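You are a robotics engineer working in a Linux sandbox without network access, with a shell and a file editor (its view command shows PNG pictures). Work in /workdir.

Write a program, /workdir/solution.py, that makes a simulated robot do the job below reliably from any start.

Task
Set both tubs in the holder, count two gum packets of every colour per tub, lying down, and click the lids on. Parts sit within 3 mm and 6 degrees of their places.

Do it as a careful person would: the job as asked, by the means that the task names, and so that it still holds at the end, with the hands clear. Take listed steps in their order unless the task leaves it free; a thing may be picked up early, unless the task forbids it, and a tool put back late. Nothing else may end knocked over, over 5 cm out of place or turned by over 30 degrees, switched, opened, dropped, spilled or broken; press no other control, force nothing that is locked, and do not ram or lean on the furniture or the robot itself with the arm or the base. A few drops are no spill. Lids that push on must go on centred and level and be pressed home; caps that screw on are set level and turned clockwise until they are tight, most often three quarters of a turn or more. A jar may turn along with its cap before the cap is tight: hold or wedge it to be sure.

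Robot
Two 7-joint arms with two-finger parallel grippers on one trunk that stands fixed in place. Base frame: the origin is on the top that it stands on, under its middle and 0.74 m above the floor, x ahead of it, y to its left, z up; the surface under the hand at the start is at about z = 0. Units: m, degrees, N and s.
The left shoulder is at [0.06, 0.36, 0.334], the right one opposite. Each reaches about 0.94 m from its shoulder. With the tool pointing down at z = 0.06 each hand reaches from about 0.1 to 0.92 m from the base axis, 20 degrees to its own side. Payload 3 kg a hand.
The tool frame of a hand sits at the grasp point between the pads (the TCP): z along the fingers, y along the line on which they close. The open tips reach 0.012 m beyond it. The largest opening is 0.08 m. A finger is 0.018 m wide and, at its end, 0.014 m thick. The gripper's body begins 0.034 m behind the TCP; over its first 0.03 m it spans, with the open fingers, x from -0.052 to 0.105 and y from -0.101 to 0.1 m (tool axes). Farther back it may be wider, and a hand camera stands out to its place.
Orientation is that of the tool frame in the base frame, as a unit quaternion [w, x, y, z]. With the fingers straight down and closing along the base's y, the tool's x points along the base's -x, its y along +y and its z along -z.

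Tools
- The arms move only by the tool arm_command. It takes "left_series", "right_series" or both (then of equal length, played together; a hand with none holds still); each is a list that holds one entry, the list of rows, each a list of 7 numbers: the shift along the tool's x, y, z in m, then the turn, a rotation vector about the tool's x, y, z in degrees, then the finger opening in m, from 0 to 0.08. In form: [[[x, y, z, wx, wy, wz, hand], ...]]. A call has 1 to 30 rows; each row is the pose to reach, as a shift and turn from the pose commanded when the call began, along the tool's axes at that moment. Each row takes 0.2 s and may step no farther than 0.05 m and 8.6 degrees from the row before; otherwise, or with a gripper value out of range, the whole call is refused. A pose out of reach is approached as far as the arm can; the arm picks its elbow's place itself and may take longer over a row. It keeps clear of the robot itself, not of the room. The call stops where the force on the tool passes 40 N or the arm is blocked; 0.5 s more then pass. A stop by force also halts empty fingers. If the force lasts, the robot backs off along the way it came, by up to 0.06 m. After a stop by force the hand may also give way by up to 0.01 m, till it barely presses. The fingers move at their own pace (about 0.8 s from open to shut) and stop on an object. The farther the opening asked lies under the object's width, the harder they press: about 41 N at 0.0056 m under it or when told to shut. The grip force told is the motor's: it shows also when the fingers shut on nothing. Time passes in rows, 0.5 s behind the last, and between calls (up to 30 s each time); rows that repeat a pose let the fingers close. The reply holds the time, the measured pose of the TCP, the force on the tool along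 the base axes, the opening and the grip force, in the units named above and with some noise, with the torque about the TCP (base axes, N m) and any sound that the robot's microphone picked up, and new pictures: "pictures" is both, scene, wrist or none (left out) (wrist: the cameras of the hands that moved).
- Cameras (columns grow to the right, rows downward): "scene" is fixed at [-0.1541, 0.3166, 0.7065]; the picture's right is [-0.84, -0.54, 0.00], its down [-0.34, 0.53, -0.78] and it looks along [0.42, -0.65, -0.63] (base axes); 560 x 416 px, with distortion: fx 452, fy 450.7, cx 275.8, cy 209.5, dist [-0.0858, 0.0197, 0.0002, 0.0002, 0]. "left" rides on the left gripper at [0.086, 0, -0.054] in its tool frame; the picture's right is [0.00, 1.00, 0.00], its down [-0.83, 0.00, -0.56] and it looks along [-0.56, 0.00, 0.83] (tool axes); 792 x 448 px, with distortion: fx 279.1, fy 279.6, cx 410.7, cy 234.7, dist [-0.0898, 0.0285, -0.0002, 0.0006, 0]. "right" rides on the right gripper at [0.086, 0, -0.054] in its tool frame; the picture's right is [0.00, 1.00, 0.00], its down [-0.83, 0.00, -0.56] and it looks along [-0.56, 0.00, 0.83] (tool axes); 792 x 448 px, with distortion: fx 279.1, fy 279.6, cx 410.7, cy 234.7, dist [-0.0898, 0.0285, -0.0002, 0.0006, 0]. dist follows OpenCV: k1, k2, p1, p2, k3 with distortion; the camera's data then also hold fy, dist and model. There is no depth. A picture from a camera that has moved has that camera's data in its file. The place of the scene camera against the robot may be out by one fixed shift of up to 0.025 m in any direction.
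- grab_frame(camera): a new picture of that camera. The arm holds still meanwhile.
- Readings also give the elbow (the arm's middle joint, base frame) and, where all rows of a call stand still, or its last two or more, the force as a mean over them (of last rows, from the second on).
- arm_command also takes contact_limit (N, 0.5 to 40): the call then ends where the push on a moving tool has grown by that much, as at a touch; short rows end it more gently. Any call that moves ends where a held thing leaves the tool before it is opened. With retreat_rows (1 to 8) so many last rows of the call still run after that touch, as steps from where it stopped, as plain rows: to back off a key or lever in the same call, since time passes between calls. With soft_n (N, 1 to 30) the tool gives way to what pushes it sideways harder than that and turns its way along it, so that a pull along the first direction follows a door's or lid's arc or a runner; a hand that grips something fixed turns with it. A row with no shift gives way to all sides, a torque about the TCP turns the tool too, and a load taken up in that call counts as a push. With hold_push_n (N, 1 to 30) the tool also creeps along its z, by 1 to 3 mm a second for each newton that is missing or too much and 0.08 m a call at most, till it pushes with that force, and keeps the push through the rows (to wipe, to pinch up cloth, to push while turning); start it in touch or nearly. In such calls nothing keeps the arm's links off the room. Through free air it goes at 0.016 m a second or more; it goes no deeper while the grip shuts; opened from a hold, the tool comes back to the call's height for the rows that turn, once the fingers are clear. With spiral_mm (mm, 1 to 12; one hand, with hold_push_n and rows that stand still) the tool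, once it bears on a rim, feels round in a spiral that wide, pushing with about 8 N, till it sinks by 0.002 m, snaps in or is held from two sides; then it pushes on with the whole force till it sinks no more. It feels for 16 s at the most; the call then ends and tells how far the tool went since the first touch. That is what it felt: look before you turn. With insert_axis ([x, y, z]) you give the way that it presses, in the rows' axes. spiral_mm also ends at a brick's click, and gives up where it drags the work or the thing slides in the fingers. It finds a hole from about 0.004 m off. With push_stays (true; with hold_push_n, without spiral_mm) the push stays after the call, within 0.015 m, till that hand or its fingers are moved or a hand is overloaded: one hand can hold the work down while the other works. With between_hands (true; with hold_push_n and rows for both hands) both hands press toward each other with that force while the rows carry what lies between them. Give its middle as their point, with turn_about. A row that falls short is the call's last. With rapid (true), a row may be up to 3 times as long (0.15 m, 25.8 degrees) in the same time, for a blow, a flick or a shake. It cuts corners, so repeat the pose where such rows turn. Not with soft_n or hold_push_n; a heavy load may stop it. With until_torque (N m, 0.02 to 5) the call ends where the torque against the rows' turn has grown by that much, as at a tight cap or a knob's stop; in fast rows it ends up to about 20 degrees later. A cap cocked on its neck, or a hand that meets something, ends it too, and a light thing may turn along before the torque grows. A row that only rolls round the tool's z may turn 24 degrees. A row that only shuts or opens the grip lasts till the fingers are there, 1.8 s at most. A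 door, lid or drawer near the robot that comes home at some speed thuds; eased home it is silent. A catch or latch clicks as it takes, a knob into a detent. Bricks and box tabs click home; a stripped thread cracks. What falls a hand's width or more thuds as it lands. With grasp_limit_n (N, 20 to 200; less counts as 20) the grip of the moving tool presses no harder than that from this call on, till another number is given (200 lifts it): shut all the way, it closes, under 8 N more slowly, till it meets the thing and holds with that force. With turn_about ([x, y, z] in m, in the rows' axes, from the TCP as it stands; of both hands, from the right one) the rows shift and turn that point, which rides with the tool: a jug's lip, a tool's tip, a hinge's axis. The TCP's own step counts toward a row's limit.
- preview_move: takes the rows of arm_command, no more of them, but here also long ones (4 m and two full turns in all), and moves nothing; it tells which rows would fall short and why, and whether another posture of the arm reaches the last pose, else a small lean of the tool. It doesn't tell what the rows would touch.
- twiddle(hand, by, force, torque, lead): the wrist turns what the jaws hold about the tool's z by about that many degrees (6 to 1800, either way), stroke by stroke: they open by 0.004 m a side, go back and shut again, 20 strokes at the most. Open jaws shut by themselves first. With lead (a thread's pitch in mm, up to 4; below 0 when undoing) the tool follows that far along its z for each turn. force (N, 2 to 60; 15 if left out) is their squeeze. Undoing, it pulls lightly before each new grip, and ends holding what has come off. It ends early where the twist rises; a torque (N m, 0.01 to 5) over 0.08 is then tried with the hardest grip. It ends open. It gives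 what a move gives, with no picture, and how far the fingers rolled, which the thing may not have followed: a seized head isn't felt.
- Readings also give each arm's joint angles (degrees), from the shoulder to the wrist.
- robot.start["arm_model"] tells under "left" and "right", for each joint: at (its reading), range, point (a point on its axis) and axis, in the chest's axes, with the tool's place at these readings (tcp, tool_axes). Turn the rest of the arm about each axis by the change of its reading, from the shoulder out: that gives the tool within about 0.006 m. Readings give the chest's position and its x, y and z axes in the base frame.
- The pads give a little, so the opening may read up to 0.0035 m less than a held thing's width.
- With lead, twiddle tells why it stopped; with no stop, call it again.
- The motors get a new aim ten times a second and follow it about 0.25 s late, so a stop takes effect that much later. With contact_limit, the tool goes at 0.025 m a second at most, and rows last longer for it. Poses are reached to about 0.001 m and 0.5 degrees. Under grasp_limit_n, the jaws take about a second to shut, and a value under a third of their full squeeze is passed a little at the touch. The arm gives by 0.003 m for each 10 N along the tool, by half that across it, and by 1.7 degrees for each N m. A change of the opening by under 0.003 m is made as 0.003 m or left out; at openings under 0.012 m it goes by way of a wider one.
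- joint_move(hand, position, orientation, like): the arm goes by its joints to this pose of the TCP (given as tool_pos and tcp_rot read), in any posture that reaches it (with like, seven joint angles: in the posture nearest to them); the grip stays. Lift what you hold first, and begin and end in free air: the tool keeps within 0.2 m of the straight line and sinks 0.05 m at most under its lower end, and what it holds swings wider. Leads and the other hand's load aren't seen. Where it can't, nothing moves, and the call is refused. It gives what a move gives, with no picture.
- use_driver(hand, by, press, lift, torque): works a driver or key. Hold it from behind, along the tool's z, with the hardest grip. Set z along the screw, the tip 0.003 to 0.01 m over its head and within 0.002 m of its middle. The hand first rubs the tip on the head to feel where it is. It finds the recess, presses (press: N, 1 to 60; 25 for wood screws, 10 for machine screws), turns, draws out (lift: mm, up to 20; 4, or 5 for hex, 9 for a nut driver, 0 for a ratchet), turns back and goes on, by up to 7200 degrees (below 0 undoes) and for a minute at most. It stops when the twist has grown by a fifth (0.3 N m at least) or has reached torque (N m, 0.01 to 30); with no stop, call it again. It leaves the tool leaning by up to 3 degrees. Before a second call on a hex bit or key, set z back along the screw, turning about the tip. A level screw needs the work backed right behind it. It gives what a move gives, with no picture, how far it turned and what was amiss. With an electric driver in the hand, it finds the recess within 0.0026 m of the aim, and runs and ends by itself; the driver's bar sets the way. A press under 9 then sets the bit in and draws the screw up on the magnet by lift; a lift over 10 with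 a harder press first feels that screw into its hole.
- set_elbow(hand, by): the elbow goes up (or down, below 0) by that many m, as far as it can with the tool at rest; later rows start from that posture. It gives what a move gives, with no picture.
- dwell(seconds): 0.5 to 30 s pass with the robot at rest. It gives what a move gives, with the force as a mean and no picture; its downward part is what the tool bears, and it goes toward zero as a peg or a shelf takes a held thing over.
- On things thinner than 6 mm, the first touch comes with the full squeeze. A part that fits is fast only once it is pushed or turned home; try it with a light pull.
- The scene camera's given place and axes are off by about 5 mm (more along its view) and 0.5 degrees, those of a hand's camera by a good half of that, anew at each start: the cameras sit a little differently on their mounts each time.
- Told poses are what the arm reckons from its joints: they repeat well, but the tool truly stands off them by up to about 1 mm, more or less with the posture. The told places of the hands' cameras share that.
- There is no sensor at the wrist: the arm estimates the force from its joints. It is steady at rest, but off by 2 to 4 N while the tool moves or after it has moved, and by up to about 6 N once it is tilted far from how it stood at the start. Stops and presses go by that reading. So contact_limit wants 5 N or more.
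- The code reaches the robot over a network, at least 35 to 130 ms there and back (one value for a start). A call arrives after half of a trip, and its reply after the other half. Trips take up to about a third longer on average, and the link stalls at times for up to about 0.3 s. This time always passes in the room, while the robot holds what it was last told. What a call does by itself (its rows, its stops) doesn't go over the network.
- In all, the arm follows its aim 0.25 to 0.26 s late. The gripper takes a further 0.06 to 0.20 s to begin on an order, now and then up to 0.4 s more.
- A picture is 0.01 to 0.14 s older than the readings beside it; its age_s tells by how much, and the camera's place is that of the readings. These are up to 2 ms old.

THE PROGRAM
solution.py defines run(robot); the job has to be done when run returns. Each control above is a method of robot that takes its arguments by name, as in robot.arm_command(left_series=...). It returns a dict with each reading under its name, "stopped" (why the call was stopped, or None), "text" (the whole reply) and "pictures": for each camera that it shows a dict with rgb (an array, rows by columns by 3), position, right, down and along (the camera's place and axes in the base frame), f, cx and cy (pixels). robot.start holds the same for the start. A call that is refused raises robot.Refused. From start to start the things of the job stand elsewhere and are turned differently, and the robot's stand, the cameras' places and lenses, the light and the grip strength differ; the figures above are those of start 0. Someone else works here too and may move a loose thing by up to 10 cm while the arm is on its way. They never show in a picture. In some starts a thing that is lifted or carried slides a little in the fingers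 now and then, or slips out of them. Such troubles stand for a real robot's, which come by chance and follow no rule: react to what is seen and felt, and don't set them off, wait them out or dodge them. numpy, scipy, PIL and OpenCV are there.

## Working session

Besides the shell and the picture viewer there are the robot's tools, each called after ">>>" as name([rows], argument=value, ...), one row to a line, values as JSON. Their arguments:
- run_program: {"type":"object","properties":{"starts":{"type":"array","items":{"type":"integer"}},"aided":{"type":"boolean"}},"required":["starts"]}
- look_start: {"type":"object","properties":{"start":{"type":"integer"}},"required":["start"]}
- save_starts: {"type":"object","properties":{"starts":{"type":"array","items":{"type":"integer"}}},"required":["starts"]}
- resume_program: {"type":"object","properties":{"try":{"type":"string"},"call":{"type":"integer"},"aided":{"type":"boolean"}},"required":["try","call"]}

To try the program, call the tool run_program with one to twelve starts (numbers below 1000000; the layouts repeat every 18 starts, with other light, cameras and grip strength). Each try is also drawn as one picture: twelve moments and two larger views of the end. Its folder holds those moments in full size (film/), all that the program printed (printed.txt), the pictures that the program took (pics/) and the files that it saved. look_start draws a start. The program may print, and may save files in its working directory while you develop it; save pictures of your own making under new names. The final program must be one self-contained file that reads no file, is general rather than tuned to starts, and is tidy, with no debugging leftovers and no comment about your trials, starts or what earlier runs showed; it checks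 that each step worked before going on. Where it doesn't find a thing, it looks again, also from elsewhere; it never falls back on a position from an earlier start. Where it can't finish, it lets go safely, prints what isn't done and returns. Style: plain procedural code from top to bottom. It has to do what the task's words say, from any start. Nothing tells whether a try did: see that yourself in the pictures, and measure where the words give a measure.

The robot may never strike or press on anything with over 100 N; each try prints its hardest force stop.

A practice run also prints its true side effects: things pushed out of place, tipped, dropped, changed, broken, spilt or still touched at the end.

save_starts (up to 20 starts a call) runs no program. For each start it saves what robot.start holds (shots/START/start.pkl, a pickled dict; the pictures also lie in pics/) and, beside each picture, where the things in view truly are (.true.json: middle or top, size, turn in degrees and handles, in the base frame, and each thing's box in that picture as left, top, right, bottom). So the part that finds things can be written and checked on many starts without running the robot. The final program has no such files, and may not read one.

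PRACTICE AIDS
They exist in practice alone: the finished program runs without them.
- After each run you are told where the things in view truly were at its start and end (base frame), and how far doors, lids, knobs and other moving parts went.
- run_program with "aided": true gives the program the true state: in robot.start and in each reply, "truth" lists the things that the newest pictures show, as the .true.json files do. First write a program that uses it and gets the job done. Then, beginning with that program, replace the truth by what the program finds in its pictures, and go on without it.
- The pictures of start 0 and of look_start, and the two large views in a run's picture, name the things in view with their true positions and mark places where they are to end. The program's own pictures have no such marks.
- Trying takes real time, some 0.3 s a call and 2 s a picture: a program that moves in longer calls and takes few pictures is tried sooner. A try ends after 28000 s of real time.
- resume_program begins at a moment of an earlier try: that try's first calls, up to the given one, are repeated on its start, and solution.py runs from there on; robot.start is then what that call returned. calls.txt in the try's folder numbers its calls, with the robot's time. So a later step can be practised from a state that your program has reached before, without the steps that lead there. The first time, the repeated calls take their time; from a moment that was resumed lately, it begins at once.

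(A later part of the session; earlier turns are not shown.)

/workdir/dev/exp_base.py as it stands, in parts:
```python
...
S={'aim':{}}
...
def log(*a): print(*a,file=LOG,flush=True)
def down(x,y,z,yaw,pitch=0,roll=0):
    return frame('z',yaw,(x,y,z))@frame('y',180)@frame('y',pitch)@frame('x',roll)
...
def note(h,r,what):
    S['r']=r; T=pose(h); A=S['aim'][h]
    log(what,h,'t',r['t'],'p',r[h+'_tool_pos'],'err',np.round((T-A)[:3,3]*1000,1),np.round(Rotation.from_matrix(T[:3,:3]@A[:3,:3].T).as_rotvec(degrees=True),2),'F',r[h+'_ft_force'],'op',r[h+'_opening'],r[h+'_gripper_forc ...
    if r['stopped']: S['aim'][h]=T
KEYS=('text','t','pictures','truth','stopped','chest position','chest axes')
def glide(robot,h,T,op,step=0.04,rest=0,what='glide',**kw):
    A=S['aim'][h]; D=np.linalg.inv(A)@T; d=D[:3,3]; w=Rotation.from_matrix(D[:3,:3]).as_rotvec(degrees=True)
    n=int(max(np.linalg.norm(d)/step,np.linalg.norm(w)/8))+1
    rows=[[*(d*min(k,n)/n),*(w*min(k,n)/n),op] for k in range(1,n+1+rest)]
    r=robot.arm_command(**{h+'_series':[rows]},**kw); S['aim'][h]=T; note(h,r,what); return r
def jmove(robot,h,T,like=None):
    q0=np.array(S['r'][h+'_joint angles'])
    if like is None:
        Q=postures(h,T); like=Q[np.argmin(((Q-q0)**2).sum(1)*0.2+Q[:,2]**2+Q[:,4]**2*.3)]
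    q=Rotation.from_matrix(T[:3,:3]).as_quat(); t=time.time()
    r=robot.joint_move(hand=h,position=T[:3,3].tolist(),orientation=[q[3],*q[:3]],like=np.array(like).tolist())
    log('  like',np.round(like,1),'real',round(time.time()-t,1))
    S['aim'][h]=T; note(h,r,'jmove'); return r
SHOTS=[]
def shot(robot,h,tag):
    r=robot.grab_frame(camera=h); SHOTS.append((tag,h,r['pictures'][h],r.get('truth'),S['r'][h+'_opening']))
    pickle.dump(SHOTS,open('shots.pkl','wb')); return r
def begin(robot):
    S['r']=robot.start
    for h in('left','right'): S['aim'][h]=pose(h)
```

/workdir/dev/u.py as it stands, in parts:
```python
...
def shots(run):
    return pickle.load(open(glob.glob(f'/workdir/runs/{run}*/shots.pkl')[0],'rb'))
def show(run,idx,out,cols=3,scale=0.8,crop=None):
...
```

View /workdir/v/a.png

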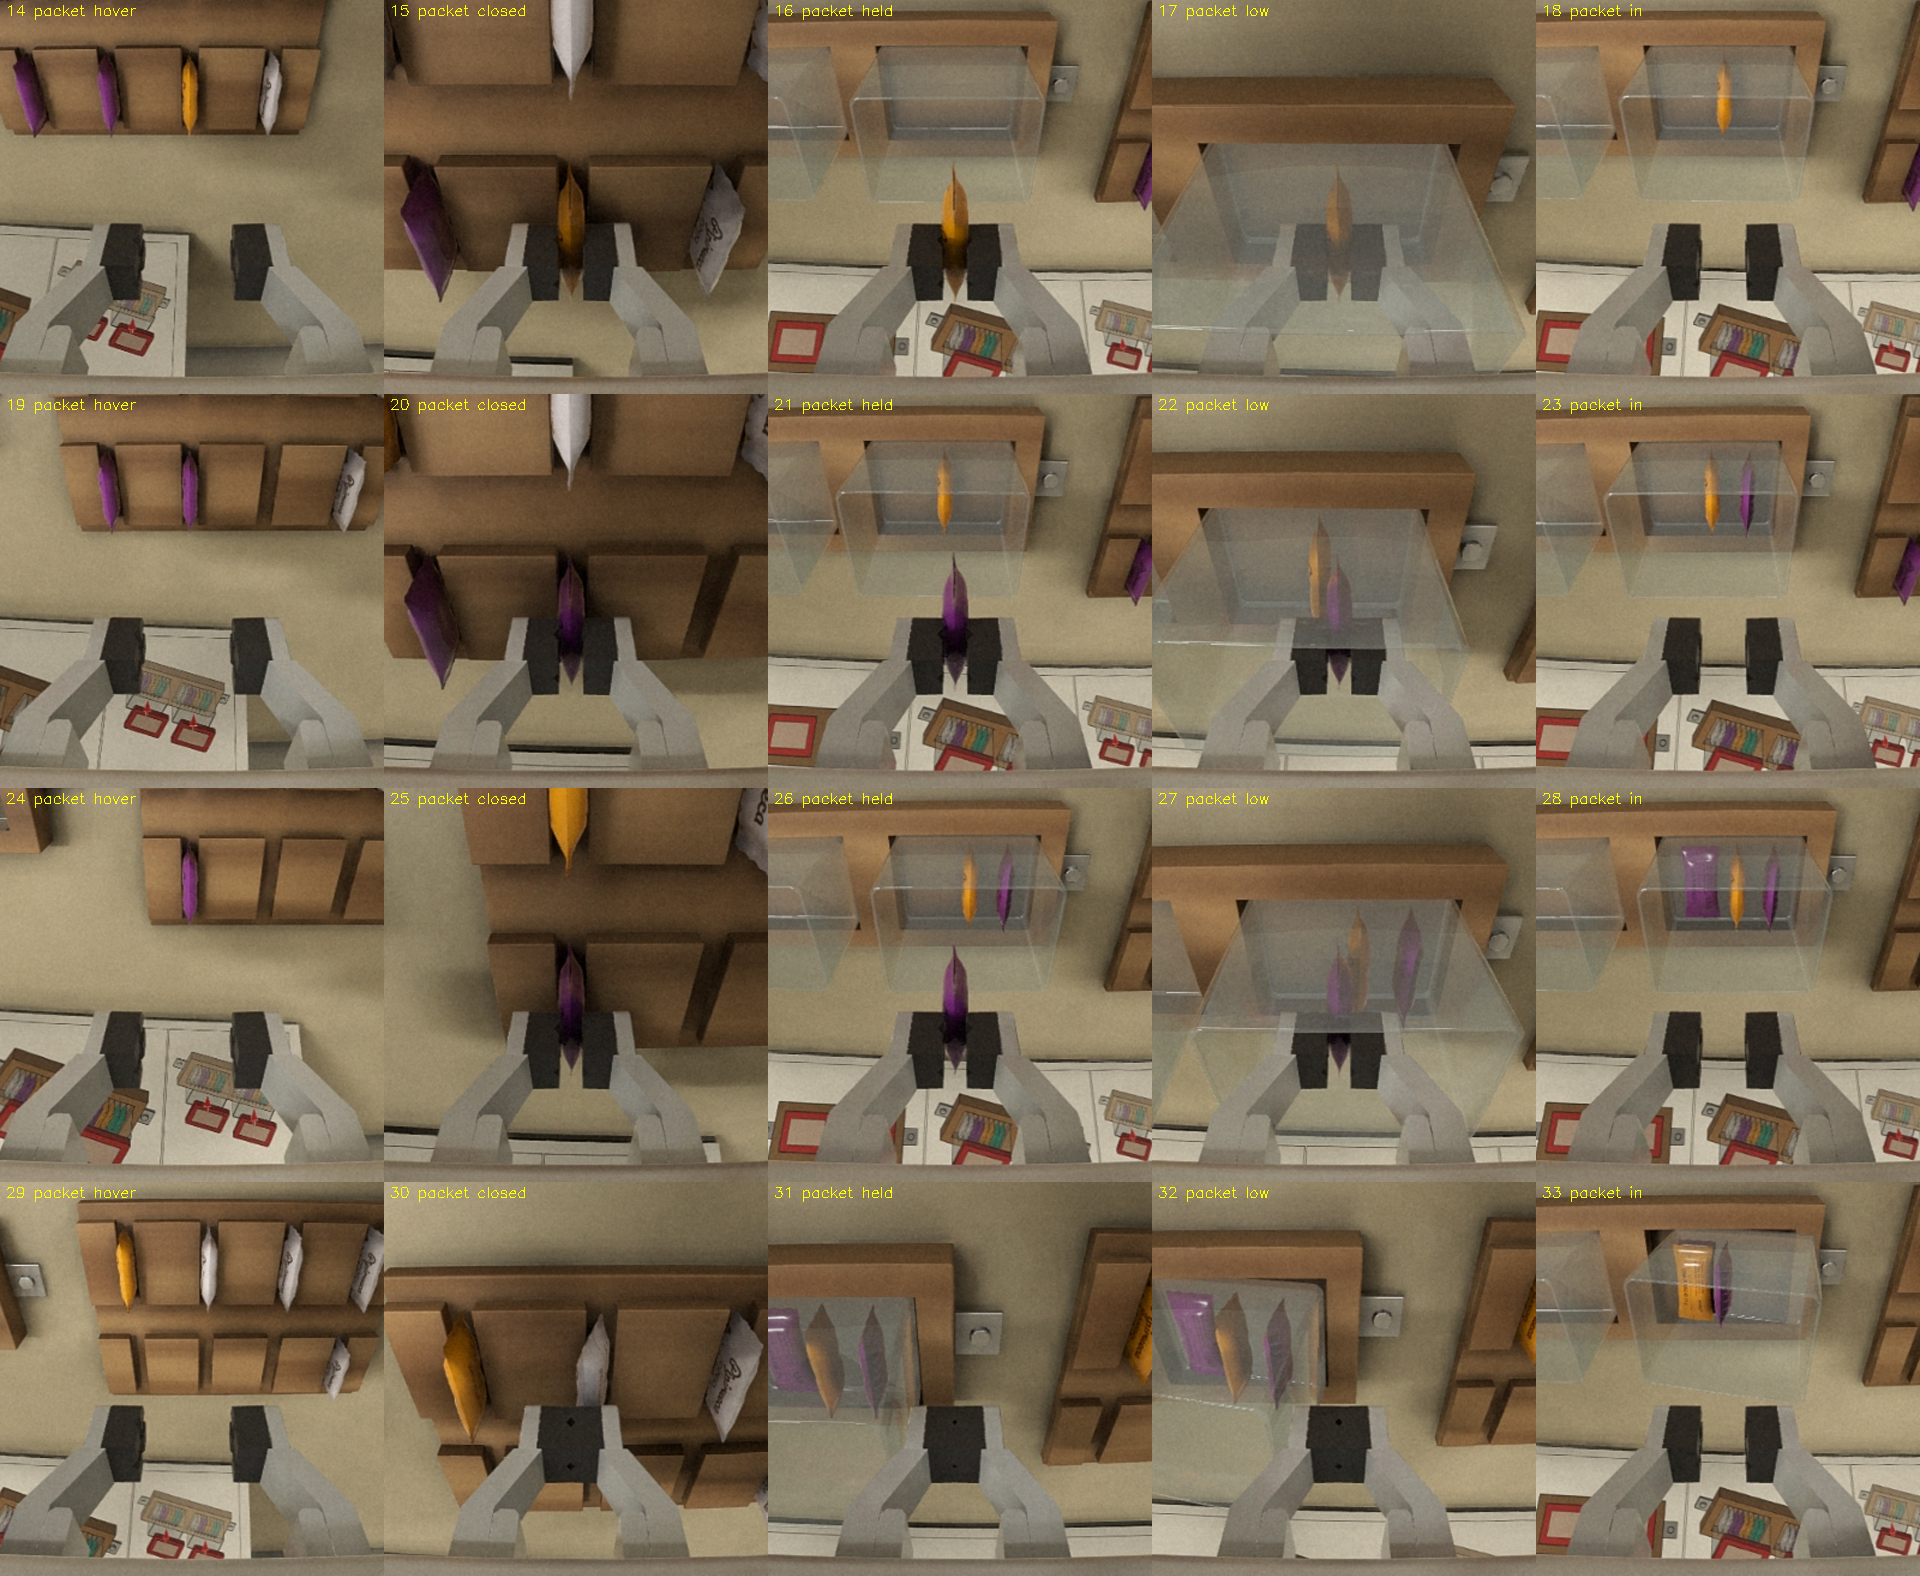

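```bash
cd /workdir; python3 - <<'E'
s=open('dev/exp_base.py').read()
s=s.replace("""    log(what,h,""","""    extra={k[:30]:str(v)[:60] for k,v in r.items() if k not in KEYS and not k.startswith(('left_','right_','right j','left j','stop'))}
    if what!='glide' or extra or r['stopped']: log(what,h,r['t'],r[h+'_tool_pos'],'F',r[h+'_ft_force'],'op',r[h+'_opening'],r[h+'_gripper_force'],(r['stopped'] or '')[:70],extra)
    if 0: log(what,h,""").replace("if r['stopped']: S['aim'][h]=T","if r['stopped'] or any('out of reach' in k for k in r): S['aim'][h]=T").replace("    log('  like'","    if 0: log('  like'").replace("note(h,r,'jmove')","note(h,r,'glide')")
s+='''
def path(robot,h,pts,what='glide',**kw):
    A=S['aim'][h]; rows=[]; last=A
    for T,op,step in pts:
        n=int(np.linalg.norm((T-last)[:3,3])/step)+1
        for k in range(1,n+1):
            M=T.copy(); M[:3,3]=last[:3,3]+(T-last)[:3,3]*k/n; D=np.linalg.inv(A)@M
            rows.append([*D[:3,3],*Rotation.from_matrix(D[:3,:3]).as_rotvec(degrees=True),op])
        last=T
    r=robot.arm_command(**{h+'_series':[rows]},**kw); S['aim'][h]=last; note(h,r,what); return r
'''
open('dev/exp_base.py','w').write(s)
E
cat > dev/exp2.py <<'E'
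def inside(r,py): log('   ',[(round((t['centre'][0]-.2705)*1000),round((t['centre'][1]-py)*1000),round(t['centre'][2]*1000),int(t['yaw']),t['tilt']) for t in r['truth'] if abs(t['centre'][1]-py)<0.045 and abs(t['centre'][0]-.27)<.04])
def run(robot):
    begin(robot)
    for h in('left','right'):
        T=S['aim'][h].copy();T[2,3]=0.38;glide(robot,h,T,0.08)
    jmove(robot,'left',down(0.3,0.7,0.35,50))
    HX,HY=0.2705,-0.0305
    h='right'
    for (x,y,a),py in(((0.473,-0.271,-84+180),HY-0.052),((0.362,0.022,-7),HY+0.052)):
        jmove(robot,h,down(x,y,0.30,a))
        glide(robot,h,down(x,y,0.052,a),0.08,step=0.03)
        glide(robot,h,S['aim'][h],0.0,grasp_limit_n=20)
        glide(robot,h,down(x,y,0.16,a),0.0)
        jmove(robot,h,down(HX,py,0.16,90))
        glide(robot,h,down(HX,py,0.08,90),0.0,rest=2)
        glide(robot,h,down(HX,py,0.052,90),0.0,contact_limit=8,what='insert')
        glide(robot,h,S['aim'][h],0.08)
        glide(robot,h,down(HX,py,0.2,90),0.08)
    py=HY+0.052
    jmove(robot,h,down(HX,py,0.14,0))
    glide(robot,h,down(HX,py,0.14,0),0.0)
    glide(robot,h,down(HX,py,0.05,0),0.0)
    glide(robot,h,down(HX,py,0.03,0),0.0,contact_limit=5,what='depth',step=0.002)
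    for z in(0.042,0.058):
        glide(robot,h,down(HX,py,z,0),0.0)
        for s in(1,-1):
            r=glide(robot,h,down(HX,py+s*0.022,z,0),0.0,contact_limit=5,what='side',step=0.002); inside(r,py)
            glide(robot,h,down(HX,py,z,0),0.0)
    glide(robot,h,down(HX,py,0.14,0),0.028)
    packs=[(0.331,0.249,1),(0.331,0.203,1),(0.332,0.157,1),(0.252,0.294,1),(0.253,0.248,1),(0.254,0.156,1),(0.285,-0.229,-10),(0.208,-0.215,-10)]
    for k,(x,y,a) in enumerate(packs):
        layer,lane=divmod(k,3); s=-1 if lane==1 else 1
        jmove(robot,h,down(x,y,0.13,a))
        glide(robot,h,down(x,y,0.034,a),0.028,step=0.025)
        glide(robot,h,S['aim'][h],0.0,what='close')
        glide(robot,h,down(x,y,0.13,a),0.0)
        jmove(robot,h,down(HX,py,0.13,0))
        z=0.0412+0.008*layer-0.002*(layer>0)
        P=lambda dy,dz=0: down(HX,py+s*dy,z+dz,0)
        glide(robot,h,P(0.007,0.02),0.0,step=0.025)
        r=glide(robot,h,P(0.008),0.0,contact_limit=6,what='lower')
        r=glide(robot,h,S['aim'][h],0.0115,rest=2,what='open'); inside(r,py)
        if lane<2:
            r=path(robot,h,[(P(0.008,0.012),0.0115,0.02),(P(0.0,0.012),0.0115,0.02),(P(0.0,0.012),0,0.02),(P(-0.012,0.012),0,0.02),(P(-0.012,0.012),0,0.02),(P(-0.012,0),0,0.01),(P(-0.012,0),0,0.01),(P(0.003,0),0,0.004)],what='nudge')
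        else:
            r=path(robot,h,[(P(-0.006,0),0.0115,0.004)],what='nudge')
        glide(robot,h,P(0,0.085),0.0); r=shot(robot,h,'packet in'); inside(r,py)
        glide(robot,h,S['aim'][h],0.028)
    x,y,a=0.140,0.0585,94
    jmove(robot,h,down(x,y,0.16,a))
    glide(robot,h,down(x,y,0.10,a),0.08,rest=2); shot(robot,h,'lid hover')
    glide(robot,h,down(x,y,0.03,a),0.08,rest=2); shot(robot,h,'lid low')
    glide(robot,h,down(x,y,0.016,a),0.08,contact_limit=6,what='lid down')
    glide(robot,h,S['aim'][h],0.0,what='close',grasp_limit_n=40); shot(robot,h,'lid closed')
    glide(robot,h,down(x,y,0.13,a),0.0,rest=2); shot(robot,h,'lid held')
    jmove(robot,h,down(HX,py,0.13,90))
    glide(robot,h,down(HX,py,0.10,90),0.0,rest=2); shot(robot,h,'lid over')
    glide(robot,h,down(HX,py,0.065,90),0.0,contact_limit=5,what='lid touch',step=0.002); shot(robot,h,'lid touch')
    for k in range(9):
        T=S['aim'][h].copy();T[2,3]-=0.0015
        r=glide(robot,h,T,0.0,rest=2,what='press')
        if r[h+'_ft_force'][2]>28: break
    log(r['text'])
    shot(robot,h,'lid pressed')
    T=S['aim'][h].copy();T[2,3]+=0.025
    r=glide(robot,h,T,0.0,rest=2,what='pull',step=0.003); inside(r,py); shot(robot,h,'lid pulled')
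    glide(robot,h,down(HX,py,0.065,90),0.0,contact_limit=5,what='lid touch',step=0.002)
    glide(robot,h,S['aim'][h],0.08)
    glide(robot,h,down(HX,py,0.17,90),0.08,rest=2); r=shot(robot,h,'lid on'); inside(r,py)
E
cat dev/kin.py dev/exp_base.py dev/exp2.py > solution.py
```

```text
(no output)
```

>>> run_program(starts=[5], aided=true)

```text
start 5: the program crashed; ended at 114 s after 73 calls; force stops 0; side effects: none; picture: runs/007_start5/film.png
truly, at the start (base frame, m): clear gum tub middle [0.362, 0.022, 0.033], turned -7.0 degrees; thick gum packet middle [0.208, -0.215, 0.019], turned -10.0 degrees; thick gum packet middle [0.2, -0.261, 0.019], turned -10.0 degrees; thick gum packet middle [0.254, 0.156, 0.019], turned 1.0 degrees; thick gum packet middle [0.331, 0.249, 0.019], turned 1.0 degrees; thick gum packet middle [0.331, 0.203, 0.019], turned 1.0 degrees; thick gum packet middle [0.332, 0.157, 0.019], turned 1.0 degrees; thick gum packet middle [0.252, 0.294, 0.019], turned 1.0 degrees; thick gum packet middle [0.253, 0.248, 0.019], turned 1.0 degrees; clear gum tub middle [0.473, -0.271, 0.033], turned -84.0 degrees; thick gum packet middle [0.184, -0.351, 0.019], turned -10.0 degrees; thick gum packet middle [0.261, -0.365, 0.019], turned -10.0 degrees; thick gum packet middle [0.285, -0.229, 0.019], turned -10.0 degrees; thick gum packet middle [0.277, -0.274, 0.019], turned -10.0 degrees; thick gum packet middle [0.192, -0.306, 0.019], turned -10.0 degrees; thick gum packet middle [0.269, -0.319, 0.019], turned -10.0 degrees
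truly, at the end (base frame, m): clear gum tub middle [0.271, 0.021, 0.041], turned 90.0 degrees; thick gum packet middle [0.208, -0.215, 0.019], turned -10.0 degrees; thick gum packet middle [0.2, -0.261, 0.019], turned -10.0 degrees; thick gum packet middle [0.254, 0.155, 0.019], turned 1.0 degrees; thick gum packet middle [0.271, 0.043, 0.016], turned 0.0 degrees; thick gum packet middle [0.27, -0.002, 0.016], turned 0.0 degrees; thick gum packet middle [0.27, 0.017, 0.023], turned 0.0 degrees; thick gum packet middle [0.252, 0.293, 0.019], turned 1.0 degrees; thick gum packet middle [0.253, 0.247, 0.019], turned 1.0 degrees; clear gum tub middle [0.271, -0.082, 0.041], turned -90.0 degrees; thick gum packet middle [0.184, -0.351, 0.019], turned -10.0 degrees; thick gum packet middle [0.285, -0.229, 0.019], turned -10.0 degrees; thick gum packet middle [0.277, -0.274, 0.019], turned -10.0 degrees; thick gum packet middle [0.192, -0.306, 0.019], turned -10.0 degrees; thick gum packet middle [0.253, 0.201, 0.019], turned 1.0 degrees; thick gum packet middle [0.33, 0.294, 0.019], turned 1.0 degrees
Traceback (most recent call last):
  File "solution.py", line 147, in run
    jmove(robot,h,down(x,y,0.13,a))
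    ~~~~~^^^^^^^^^^^^^^^^^^^^^^^^^^
  File "solution.py", line 95, in jmove
    r=robot.joint_move(hand=h,position=T[:3,3].tolist(),orientation=[q[3],*q[:3]],like=np.array(like).tolist())
Refused: it found no way there; nothing moved
```

```bash
cd /workdir; cat runs/007_start5/log.txt | cut -c1-220 | grep -v '^left_\|^chest'; python3 -c "
from dev.u import *
show('007',range(len(shots('007'))),'v/a.png',5,0.9,(200,40,620,448))"
```

```text
insert right 17.7 [0.2708, -0.0827, 0.0636] F [-0.4, -1.8, -0.7] op 0.0577 19.8 stopped in row 1 (right hand): the force on the tool changed by as muc {}
insert right 34.5 [0.2708, 0.0217, 0.0599] F [-1.4, -0.7, 0.6] op 0.0577 19.7 stopped in row 1 (right hand): the force on the tool changed by as muc {}
depth right 46.1 [0.2707, 0.022, 0.0402] F [-0.9, 0.6, 0.3] op 0.0 0.1 stopped in row 8 (right hand): the force on the tool changed by as muc {}
side right 49.5 [0.2701, 0.036, 0.0416] F [0.6, -2.1, -1.8] op 0.0 0.1 stopped in row 10 (right hand): the force on the tool changed by as mu {}
    [(1, 3, 42, 90, 1)]
side right 53.0 [0.2709, 0.008, 0.0432] F [0.7, 0.0, -1.8] op 0.0 0.0 stopped in row 11 (right hand): the force on the tool changed by as mu {}
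    [(1, -1, 43, 90, 3)]
side right 57.5 [0.2707, 0.0429, 0.0574] F [0.8, -2.5, -1.4] op 0.0 0.0  {}
    [(1, 4, 44, 90, 5)]
side right 61.2 [0.27, -0.001, 0.0567] F [0.2, 1.1, -1.1] op 0.0 0.0  {}
    [(1, -4, 46, 90, 9)]
close right 68.1 [0.3306, 0.2489, 0.0334] F [0.2, 1.1, -1.8] op 0.0074 19.2  {}
lower right 74.0 [0.2702, 0.0291, 0.0416] F [-1.8, 0.6, 0.1] op 0.0074 18.9  {}
open right 75.3 [0.2702, 0.029, 0.0416] F [-1.8, 0.5, -0.1] op 0.0114 0.1  {}
    [(1, 2, 42, 90, 1), (1, 8, 23, 0, 89)]
nudge right 78.9 [0.2699, 0.0241, 0.0409] F [0.3, 1.0, -3.6] op 0.0 0.0  {}
    [(1, 0, 41, 90, 0), (-1, 22, 16, 0, 0)]
close right 86.0 [0.3312, 0.203, 0.0339] F [0.0, -0.8, -0.2] op 0.0074 17.6  {}
lower right 91.5 [0.2703, 0.0137, 0.0415] F [-0.5, 0.1, -0.3] op 0.0074 19.1  {}
open right 92.8 [0.2704, 0.0144, 0.0419] F [-0.4, 1.7, 0.9] op 0.0109 0.0  {}
    [(1, -1, 42, 90, 2), (-1, 22, 18, 0, 2), (-1, -8, 23, 0, 90)]
nudge right 96.6 [0.2704, 0.0184, 0.0414] F [-0.2, 0.7, 0.4] op 0.0 7.6  {}
    [(1, 1, 41, 90, 0), (-1, 22, 16, 1, 0), (-1, -22, 16, 0, 180)]
close right 103.5 [0.3324, 0.1566, 0.0344] F [-0.9, -1.3, -0.7] op 0.0074 19.8  {}
lower right 109.0 [0.2699, 0.0298, 0.0455] F [-0.5, 0.7, -2.0] op 0.0074 19.7 stopped in row 1 (right hand): the force on the tool changed by as muc {}
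open right 110.3 [0.27, 0.0291, 0.0458] F [-0.4, -0.1, -2.1] op 0.0113 0.1  {}
    [(1, 2, 41, 90, 0), (-1, 24, 16, 0, 0), (-1, -22, 17, 0, 180), (-2, 8, 23, 0, 90)]
nudge right 111.7 [0.2715, 0.0166, 0.0451] F [-2.2, 2.4, 6.9] op 0.0114 0.3  {}
    [(1, 0, 41, 90, 0), (1, 22, 16, 0, 0), (-1, -24, 16, 0, 180), (-1, -4, 23, 0, 90)]
```

View /workdir/v/a.png

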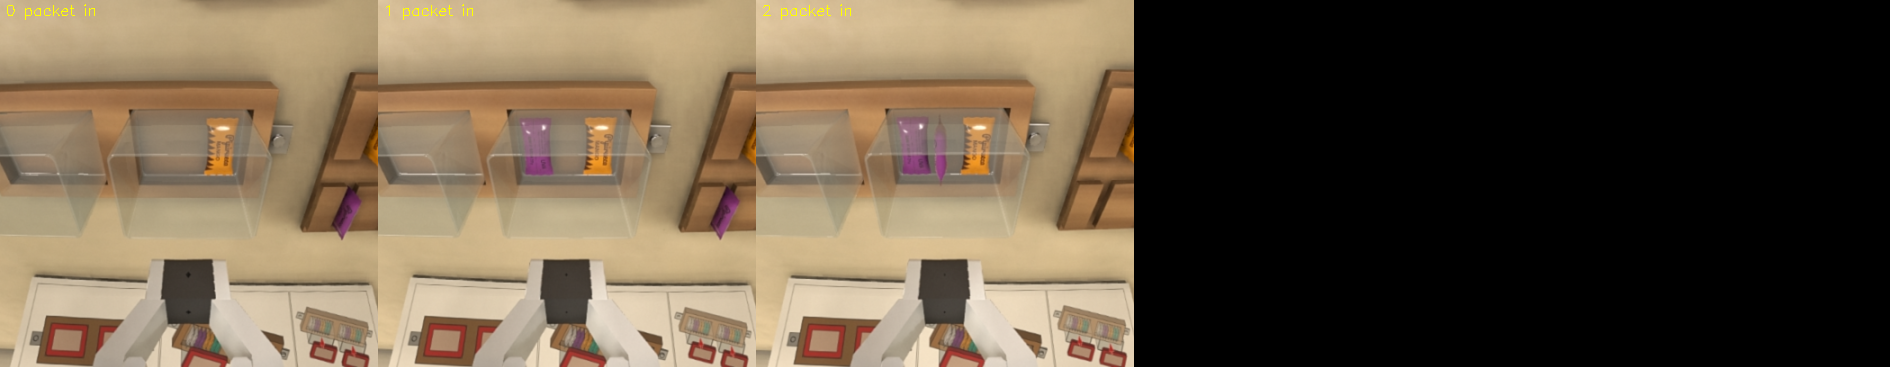

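```bash
cd /workdir; ls; ls dev runs v | head -100; cat dev/kin.py; cat dev/exp_base.py
```

```text
dev
pics
runs
shots
solution.py
start0
v
dev:
exp1.py
exp2.py
exp_base.py
kin.py
lay.py
mont.py
t_kin.py
u.py

runs:
002_start5
003_start5
004_start0
004_start1
004_start2
004_start3
004_start4
004_start5
004_start6
004_start7
004_start8
005_start10
005_start11
005_start12
005_start13
005_start14
005_start15
005_start16
005_start17
005_start9
006_start5
007_start5

v:
a.png
b.png
c.png
import numpy as np
from scipy.spatial.transform import Rotation

LINK_A = (0, 0, 0, 0.0825, -0.0825, 0, 0.088)
LINK_D = (0.333, 0, 0.316, 0, 0.384, 0, 0)
LINK_TWIST = (0, -90, 90, 90, -90, 90, 90)
WRIST_TO_TCP = 0.207
ARM_FOOT = {"left": np.array([0.06, 0.36, 0.001]), "right": np.array([0.06, -0.36, 0.001])}
JOINT_SIGN = {"left": np.array([-1, 1, -1, -1, -1, -1, -1]), "right": np.array([1, 1, 1, -1, 1, -1, 1])}
JOINT_ZERO = {"left": np.array([0, 0, 0, 0, 0, 180, -45]), "right": np.array([0, 0, 0, 0, 0, 180, 45])}
JOINT_LOW = np.array([-164, -99, -164, 6, -164, -33, -209])
JOINT_HIGH = np.array([164, 99, 164, 174, 164, 179, 119])

def frame(axis="z", degrees=0.0, shift=(0, 0, 0)):
    a = np.radians(np.asarray(degrees, float))
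    T = np.zeros(a.shape + (4, 4)) + np.eye(4)
    i, j = {"x": (1, 2), "y": (2, 0), "z": (0, 1)}[axis]
    T[..., i, i] = T[..., j, j] = np.cos(a)
    T[..., j, i] = np.sin(a)
    T[..., i, j] = -np.sin(a)
    T[..., :3, 3] = shift
    return T

def moved(x=0.0, y=0.0, z=0.0):
    return frame(shift=(x, y, z))

def link_step(k, angle):
    return frame("x", LINK_TWIST[k], (LINK_A[k], 0, 0)) @ frame("z", angle, (0, 0, LINK_D[k]))

def flange_to_tool(hand):
    return frame("z", 180 - JOINT_ZERO[hand][6], (0, 0, WRIST_TO_TCP))

def link_frames(hand, joints):
    angles = np.atleast_2d(joints) * JOINT_SIGN[hand] + JOINT_ZERO[hand]
    frames = [np.broadcast_to(moved(*ARM_FOOT[hand]), (len(angles), 4, 4))]
    for k in range(7):
        frames.append(frames[-1] @ link_step(k, angles[:, k]))
    frames.append(frames[-1] @ flange_to_tool(hand))
    return frames

def postures(hand, tool, rolls=None):
    """All joint angles that give this tool pose, for a sweep of the last joint."""
    rolls = np.arange(-204.0, 115, 3) if rolls is None else np.atleast_1d(rolls)
    q7 = np.repeat(rolls, 2) * JOINT_SIGN[hand][6] + JOINT_ZERO[hand][6]
    wrist = tool @ np.linalg.inv(flange_to_tool(hand)) @ np.linalg.inv(link_step(6, q7))
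    back = ARM_FOOT[hand] + (0, 0, LINK_D[0]) - wrist[:, :3, 3]
    back = np.einsum("nji,nj->ni", wrist[:, :3, :3], back)
    upper, fore, offset = LINK_D[2], LINK_D[4], LINK_A[3]
    a, b = np.hypot(upper, offset), np.hypot(fore, offset)
    with np.errstate(invalid="ignore"):
        inner = np.arccos((a * a + b * b - (back ** 2).sum(1)) / (2 * a * b))
        q4 = inner - np.pi - np.arctan2(offset, upper) - np.arctan2(offset, fore)
        along = -fore - upper * np.cos(q4) + offset * np.sin(q4)
        across = offset - offset * np.cos(q4) - upper * np.sin(q4)
        spread = np.arccos(along / np.hypot(back[:, 0], back[:, 1]))
    q6 = np.arctan2(back[:, 0], back[:, 1]) + spread * np.tile([1, -1], len(rolls))
    q5 = np.arctan2(back[:, 2] * across, (back[:, 0] * np.cos(q6) - back[:, 1] * np.sin(q6)) * across)
    ok = np.isfinite(q5)
    q4, q5, q6 = np.degrees([q4[ok], q5[ok], q6[ok]])
    R = wrist[ok, :3, :3] @ (link_step(3, q4) @ link_step(4, q5) @ link_step(5, q6))[:, :3, :3].transpose(0, 2, 1)
    found = []
    for s in (1, -1):
        q1, q2, q3 = np.degrees([np.arctan2(s * R[:, 1, 2], s * R[:, 0, 2]), s * np.arccos(np.clip(R[:, 2, 2], -1, 1)),
                                 np.arctan2(s * R[:, 2, 1], -s * R[:, 2, 0])])
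        found.append(np.stack([q1, q2, q3, q4, q5, q6, q7[ok]], 1))
    joints = (np.concatenate(found) - JOINT_ZERO[hand]) * JOINT_SIGN[hand]
    middle = (JOINT_LOW + JOINT_HIGH) / 2
    joints = (joints - middle + 180) % 360 - 180 + middle
    return joints[((joints > JOINT_LOW) & (joints < JOINT_HIGH)).all(1)]
import pickle,time
S={'aim':{}}
LOG=open('log.txt','w')
def log(*a): print(*a,file=LOG,flush=True)
def down(x,y,z,yaw,pitch=0,roll=0):
    return frame('z',yaw,(x,y,z))@frame('y',180)@frame('y',pitch)@frame('x',roll)
def pose(h):
    r=S['r']; q=r[h+'_tcp_rot']; T=moved(*r[h+'_tool_pos']); T[:3,:3]=Rotation.from_quat([*q[1:],q[0]]).as_matrix(); return T
def note(h,r,what):
    S['r']=r; T=pose(h); A=S['aim'][h]
    extra={k[:30]:str(v)[:60] for k,v in r.items() if k not in KEYS and not k.startswith(('left_','right_','right j','left j','stop'))}
    if what!='glide' or extra or r['stopped']: log(what,h,r['t'],r[h+'_tool_pos'],'F',r[h+'_ft_force'],'op',r[h+'_opening'],r[h+'_gripper_force'],(r['stopped'] or '')[:70],extra)
    if 0: log(what,h,'t',r['t'],'p',r[h+'_tool_pos'],'err',np.round((T-A)[:3,3]*1000,1),np.round(Rotation.from_matrix(T[:3,:3]@A[:3,:3].T).as_rotvec(degrees=True),2),'F',r[h+'_ft_force'],'op',r[h+'_opening'],r[h+'_gripper_force'],'q',r[h+'_joint angles'],r['stopped'],{k:v for k,v in r.items() if k not in KEYS and not k.startswith(('left_','right_','right j','left j'))})
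    if r['stopped'] or any('out of reach' in k for k in r): S['aim'][h]=T
KEYS=('text','t','pictures','truth','stopped','chest position','chest axes')
def glide(robot,h,T,op,step=0.04,rest=0,what='glide',**kw):
    A=S['aim'][h]; D=np.linalg.inv(A)@T; d=D[:3,3]; w=Rotation.from_matrix(D[:3,:3]).as_rotvec(degrees=True)
    n=int(max(np.linalg.norm(d)/step,np.linalg.norm(w)/8))+1
    rows=[[*(d*min(k,n)/n),*(w*min(k,n)/n),op] for k in range(1,n+1+rest)]
    r=robot.arm_command(**{h+'_series':[rows]},**kw); S['aim'][h]=T; note(h,r,what); return r
def jmove(robot,h,T,like=None):
    q0=np.array(S['r'][h+'_joint angles'])
    if like is None:
        Q=postures(h,T); like=Q[np.argmin(((Q-q0)**2).sum(1)*0.2+Q[:,2]**2+Q[:,4]**2*.3)]
    q=Rotation.from_matrix(T[:3,:3]).as_quat(); t=time.time()
    r=robot.joint_move(hand=h,position=T[:3,3].tolist(),orientation=[q[3],*q[:3]],like=np.array(like).tolist())
    if 0: log('  like',np.round(like,1),'real',round(time.time()-t,1))
    S['aim'][h]=T; note(h,r,'glide'); return r
SHOTS=[]
def shot(robot,h,tag):
    r=robot.grab_frame(camera=h); SHOTS.append((tag,h,r['pictures'][h],r.get('truth'),S['r'][h+'_opening']))
    pickle.dump(SHOTS,open('shots.pkl','wb')); return r
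def begin(robot):
    S['r']=robot.start
    for h in('left','right'): S['aim'][h]=pose(h)

def path(robot,h,pts,what='glide',**kw):
    A=S['aim'][h]; rows=[]; last=A
    for T,op,step in pts:
        n=int(np.linalg.norm((T-last)[:3,3])/step)+1
        for k in range(1,n+1):
            M=T.copy(); M[:3,3]=last[:3,3]+(T-last)[:3,3]*k/n; D=np.linalg.inv(A)@M
            rows.append([*D[:3,3],*Rotation.from_matrix(D[:3,:3]).as_rotvec(degrees=True),op])
        last=T
    r=robot.arm_command(**{h+'_series':[rows]},**kw); S['aim'][h]=last; note(h,r,what); return r
```

```bash
cd /workdir; cat dev/exp2.py; cat dev/u.py; cat dev/mont.py
```

```text
def inside(r,py): log('   ',[(round((t['centre'][0]-.2705)*1000),round((t['centre'][1]-py)*1000),round(t['centre'][2]*1000),int(t['yaw']),t['tilt']) for t in r['truth'] if abs(t['centre'][1]-py)<0.045 and abs(t['centre'][0]-.27)<.04])
def run(robot):
    begin(robot)
    for h in('left','right'):
        T=S['aim'][h].copy();T[2,3]=0.38;glide(robot,h,T,0.08)
    jmove(robot,'left',down(0.3,0.7,0.35,50))
    HX,HY=0.2705,-0.0305
    h='right'
    for (x,y,a),py in(((0.473,-0.271,-84+180),HY-0.052),((0.362,0.022,-7),HY+0.052)):
        jmove(robot,h,down(x,y,0.30,a))
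        glide(robot,h,down(x,y,0.052,a),0.08,step=0.03)
        glide(robot,h,S['aim'][h],0.0,grasp_limit_n=20)
        glide(robot,h,down(x,y,0.16,a),0.0)
        jmove(robot,h,down(HX,py,0.16,90))
        glide(robot,h,down(HX,py,0.08,90),0.0,rest=2)
        glide(robot,h,down(HX,py,0.052,90),0.0,contact_limit=8,what='insert')
        glide(robot,h,S['aim'][h],0.08)
        glide(robot,h,down(HX,py,0.2,90),0.08)
    py=HY+0.052
    jmove(robot,h,down(HX,py,0.14,0))
    glide(robot,h,down(HX,py,0.14,0),0.0)
    glide(robot,h,down(HX,py,0.05,0),0.0)
    glide(robot,h,down(HX,py,0.03,0),0.0,contact_limit=5,what='depth',step=0.002)
    for z in(0.042,0.058):
        glide(robot,h,down(HX,py,z,0),0.0)
        for s in(1,-1):
            r=glide(robot,h,down(HX,py+s*0.022,z,0),0.0,contact_limit=5,what='side',step=0.002); inside(r,py)
            glide(robot,h,down(HX,py,z,0),0.0)
    glide(robot,h,down(HX,py,0.14,0),0.028)
    packs=[(0.331,0.249,1),(0.331,0.203,1),(0.332,0.157,1),(0.252,0.294,1),(0.253,0.248,1),(0.254,0.156,1),(0.285,-0.229,-10),(0.208,-0.215,-10)]
    for k,(x,y,a) in enumerate(packs):
        layer,lane=divmod(k,3); s=-1 if lane==1 else 1
        jmove(robot,h,down(x,y,0.13,a))
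        glide(robot,h,down(x,y,0.034,a),0.028,step=0.025)
        glide(robot,h,S['aim'][h],0.0,what='close')
        glide(robot,h,down(x,y,0.13,a),0.0)
        jmove(robot,h,down(HX,py,0.13,0))
        z=0.0412+0.008*layer-0.002*(layer>0)
        P=lambda dy,dz=0: down(HX,py+s*dy,z+dz,0)
        glide(robot,h,P(0.007,0.02),0.0,step=0.025)
        r=glide(robot,h,P(0.008),0.0,contact_limit=6,what='lower')
        r=glide(robot,h,S['aim'][h],0.0115,rest=2,what='open'); inside(r,py)
        if lane<2:
            r=path(robot,h,[(P(0.008,0.012),0.0115,0.02),(P(0.0,0.012),0.0115,0.02),(P(0.0,0.012),0,0.02),(P(-0.012,0.012),0,0.02),(P(-0.012,0.012),0,0.02),(P(-0.012,0),0,0.01),(P(-0.012,0),0,0.01),(P(0.003,0),0,0.004)],what='nudge')
        else:
            r=path(robot,h,[(P(-0.006,0),0.0115,0.004)],what='nudge')
        glide(robot,h,P(0,0.085),0.0); r=shot(robot,h,'packet in'); inside(r,py)
        glide(robot,h,S['aim'][h],0.028)
    x,y,a=0.140,0.0585,94
    jmove(robot,h,down(x,y,0.16,a))
    glide(robot,h,down(x,y,0.10,a),0.08,rest=2); shot(robot,h,'lid hover')
    glide(robot,h,down(x,y,0.03,a),0.08,rest=2); shot(robot,h,'lid low')
    glide(robot,h,down(x,y,0.016,a),0.08,contact_limit=6,what='lid down')
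    glide(robot,h,S['aim'][h],0.0,what='close',grasp_limit_n=40); shot(robot,h,'lid closed')
    glide(robot,h,down(x,y,0.13,a),0.0,rest=2); shot(robot,h,'lid held')
    jmove(robot,h,down(HX,py,0.13,90))
    glide(robot,h,down(HX,py,0.10,90),0.0,rest=2); shot(robot,h,'lid over')
    glide(robot,h,down(HX,py,0.065,90),0.0,contact_limit=5,what='lid touch',step=0.002); shot(robot,h,'lid touch')
    for k in range(9):
        T=S['aim'][h].copy();T[2,3]-=0.0015
        r=glide(robot,h,T,0.0,rest=2,what='press')
        if r[h+'_ft_force'][2]>28: break
    log(r['text'])
    shot(robot,h,'lid pressed')
    T=S['aim'][h].copy();T[2,3]+=0.025
    r=glide(robot,h,T,0.0,rest=2,what='pull',step=0.003); inside(r,py); shot(robot,h,'lid pulled')
    glide(robot,h,down(HX,py,0.065,90),0.0,contact_limit=5,what='lid touch',step=0.002)
    glide(robot,h,S['aim'][h],0.08)
    glide(robot,h,down(HX,py,0.17,90),0.08,rest=2); r=shot(robot,h,'lid on'); inside(r,py)
import numpy as np,cv2,json,glob,pickle,sys
sys.path.insert(0,'/workdir/dev')
from mont import mont
def load(f):
    f=f.replace('.png','').replace('.json','')
    c=json.load(open(f+'.json'))
    for k in('position','right','down','along','dist'): c[k]=np.array(c[k],float)
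    c['rgb']=cv2.imread(f+'.png')[:,:,::-1].copy()
    return c
def proj(c,P):
    d=np.asarray(P,float)-c['position']
    z=d@c['along']; x=d@c['right']/z; y=d@c['down']/z
    k1,k2,p1,p2,k3=c['dist']; r=x*x+y*y; g=1+r*(k1+r*(k2+r*k3))
    u=x*g+2*p1*x*y+p2*(r+2*x*x); v=y*g+p1*(r+2*y*y)+2*p2*x*y
    out=np.stack([c['f']*u+c['cx'],c['fy']*v+c['cy']],-1)
    out[z<0.01]=-1e4
    return out
def ray(c,uv):
    K=np.array([[c['f'],0,c['cx']],[0,c['fy'],c['cy']],[0,0,1]])
    n=cv2.undistortPointsIter(np.array(uv,float).reshape(-1,1,2),K,c['dist'],None,None,(3,40,1e-9)).reshape(-1,2)
    d=n[:,:1]*c['right']+n[:,1:]*c['down']+c['along']
    return d/np.linalg.norm(d,axis=1)[:,None]
def ortho(c,cx,cy,z,hx,hy,res,grid=0.01):
    # up=+x, left=+y
    xs=cx+hx-np.arange(int(2*hx/res))*res; ys=cy+hy-np.arange(int(2*hy/res))*res
    P=np.stack([*np.meshgrid(xs,ys,indexing='ij'),np.full((len(xs),len(ys)),z)],-1)
    uv=proj(c,P).astype(np.float32)
    im=cv2.remap(c['rgb'][:,:,::-1].copy(),uv[...,0],uv[...,1],cv2.INTER_CUBIC)
    if grid:
        for x in np.arange(np.ceil(xs[-1]/grid),np.floor(xs[0]/grid)+1)*grid:
            r=int(round((xs[0]-x)/res)); im[min(r,len(xs)-1),::6]=(255,0,0); cv2.putText(im,'%d'%round(x*1000),(0,r),0,0.35,(255,255,0),1)
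        for y in np.arange(np.ceil(ys[-1]/grid),np.floor(ys[0]/grid)+1)*grid:
            r=int(round((ys[0]-y)/res)); im[::6,min(r,len(ys)-1)]=(255,0,0); cv2.putText(im,'%d'%round(y*1000),(r,10),0,0.35,(255,255,0),1)
    return im
def survey(i):
    d=glob.glob(f'/workdir/runs/00[45]_start{i}/log.pkl')[0]
    return [l[1] for l in pickle.load(open(d,'rb'))]
def truth(i):
    return json.load(open(f'/workdir/shots/{i%18}/pics/000_scene.true.json'))['things']
def shots(run):
    return pickle.load(open(glob.glob(f'/workdir/runs/{run}*/shots.pkl')[0],'rb'))
def show(run,idx,out,cols=3,scale=0.8,crop=None):
    S=shots(run);ims=[]
    for k in idx:
        im=S[k][2]['rgb'][:,:,::-1].copy()
        if crop: im=im[crop[1]:crop[3],crop[0]:crop[2]].copy()
        im=cv2.resize(im,None,fx=scale,fy=scale,interpolation=cv2.INTER_CUBIC if scale>1 else cv2.INTER_AREA)
        cv2.putText(im,f'{k} {S[k][0]}',(5,15),0,0.5,(0,255,255),1); ims.append(im)
    mont(ims,out,cols)
import sys,cv2,numpy as np
def mont(files,out,cols,scale=1,lab=True):
    ims=[]
    for f in files:
        im=cv2.imread(f) if isinstance(f,str) else f
        im=cv2.resize(im,None,fx=scale,fy=scale,interpolation=cv2.INTER_CUBIC if scale>1 else cv2.INTER_AREA)
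        if lab and isinstance(f,str): cv2.putText(im,f[-34:],(5,15),0,0.45,(0,255,255),1)
        ims.append(im)
    h=max(i.shape[0] for i in ims);w=max(i.shape[1] for i in ims)
    rows=(len(ims)+cols-1)//cols
    M=np.zeros((rows*h,cols*w,3),np.uint8)
    for k,i in enumerate(ims): M[k//cols*h:k//cols*h+i.shape[0],k%cols*w:k%cols*w+i.shape[1]]=i
    cv2.imwrite(out,M)
if __name__=='__main__':
    mont(sys.argv[4:],sys.argv[1],int(sys.argv[2]),float(sys.argv[3]))
```

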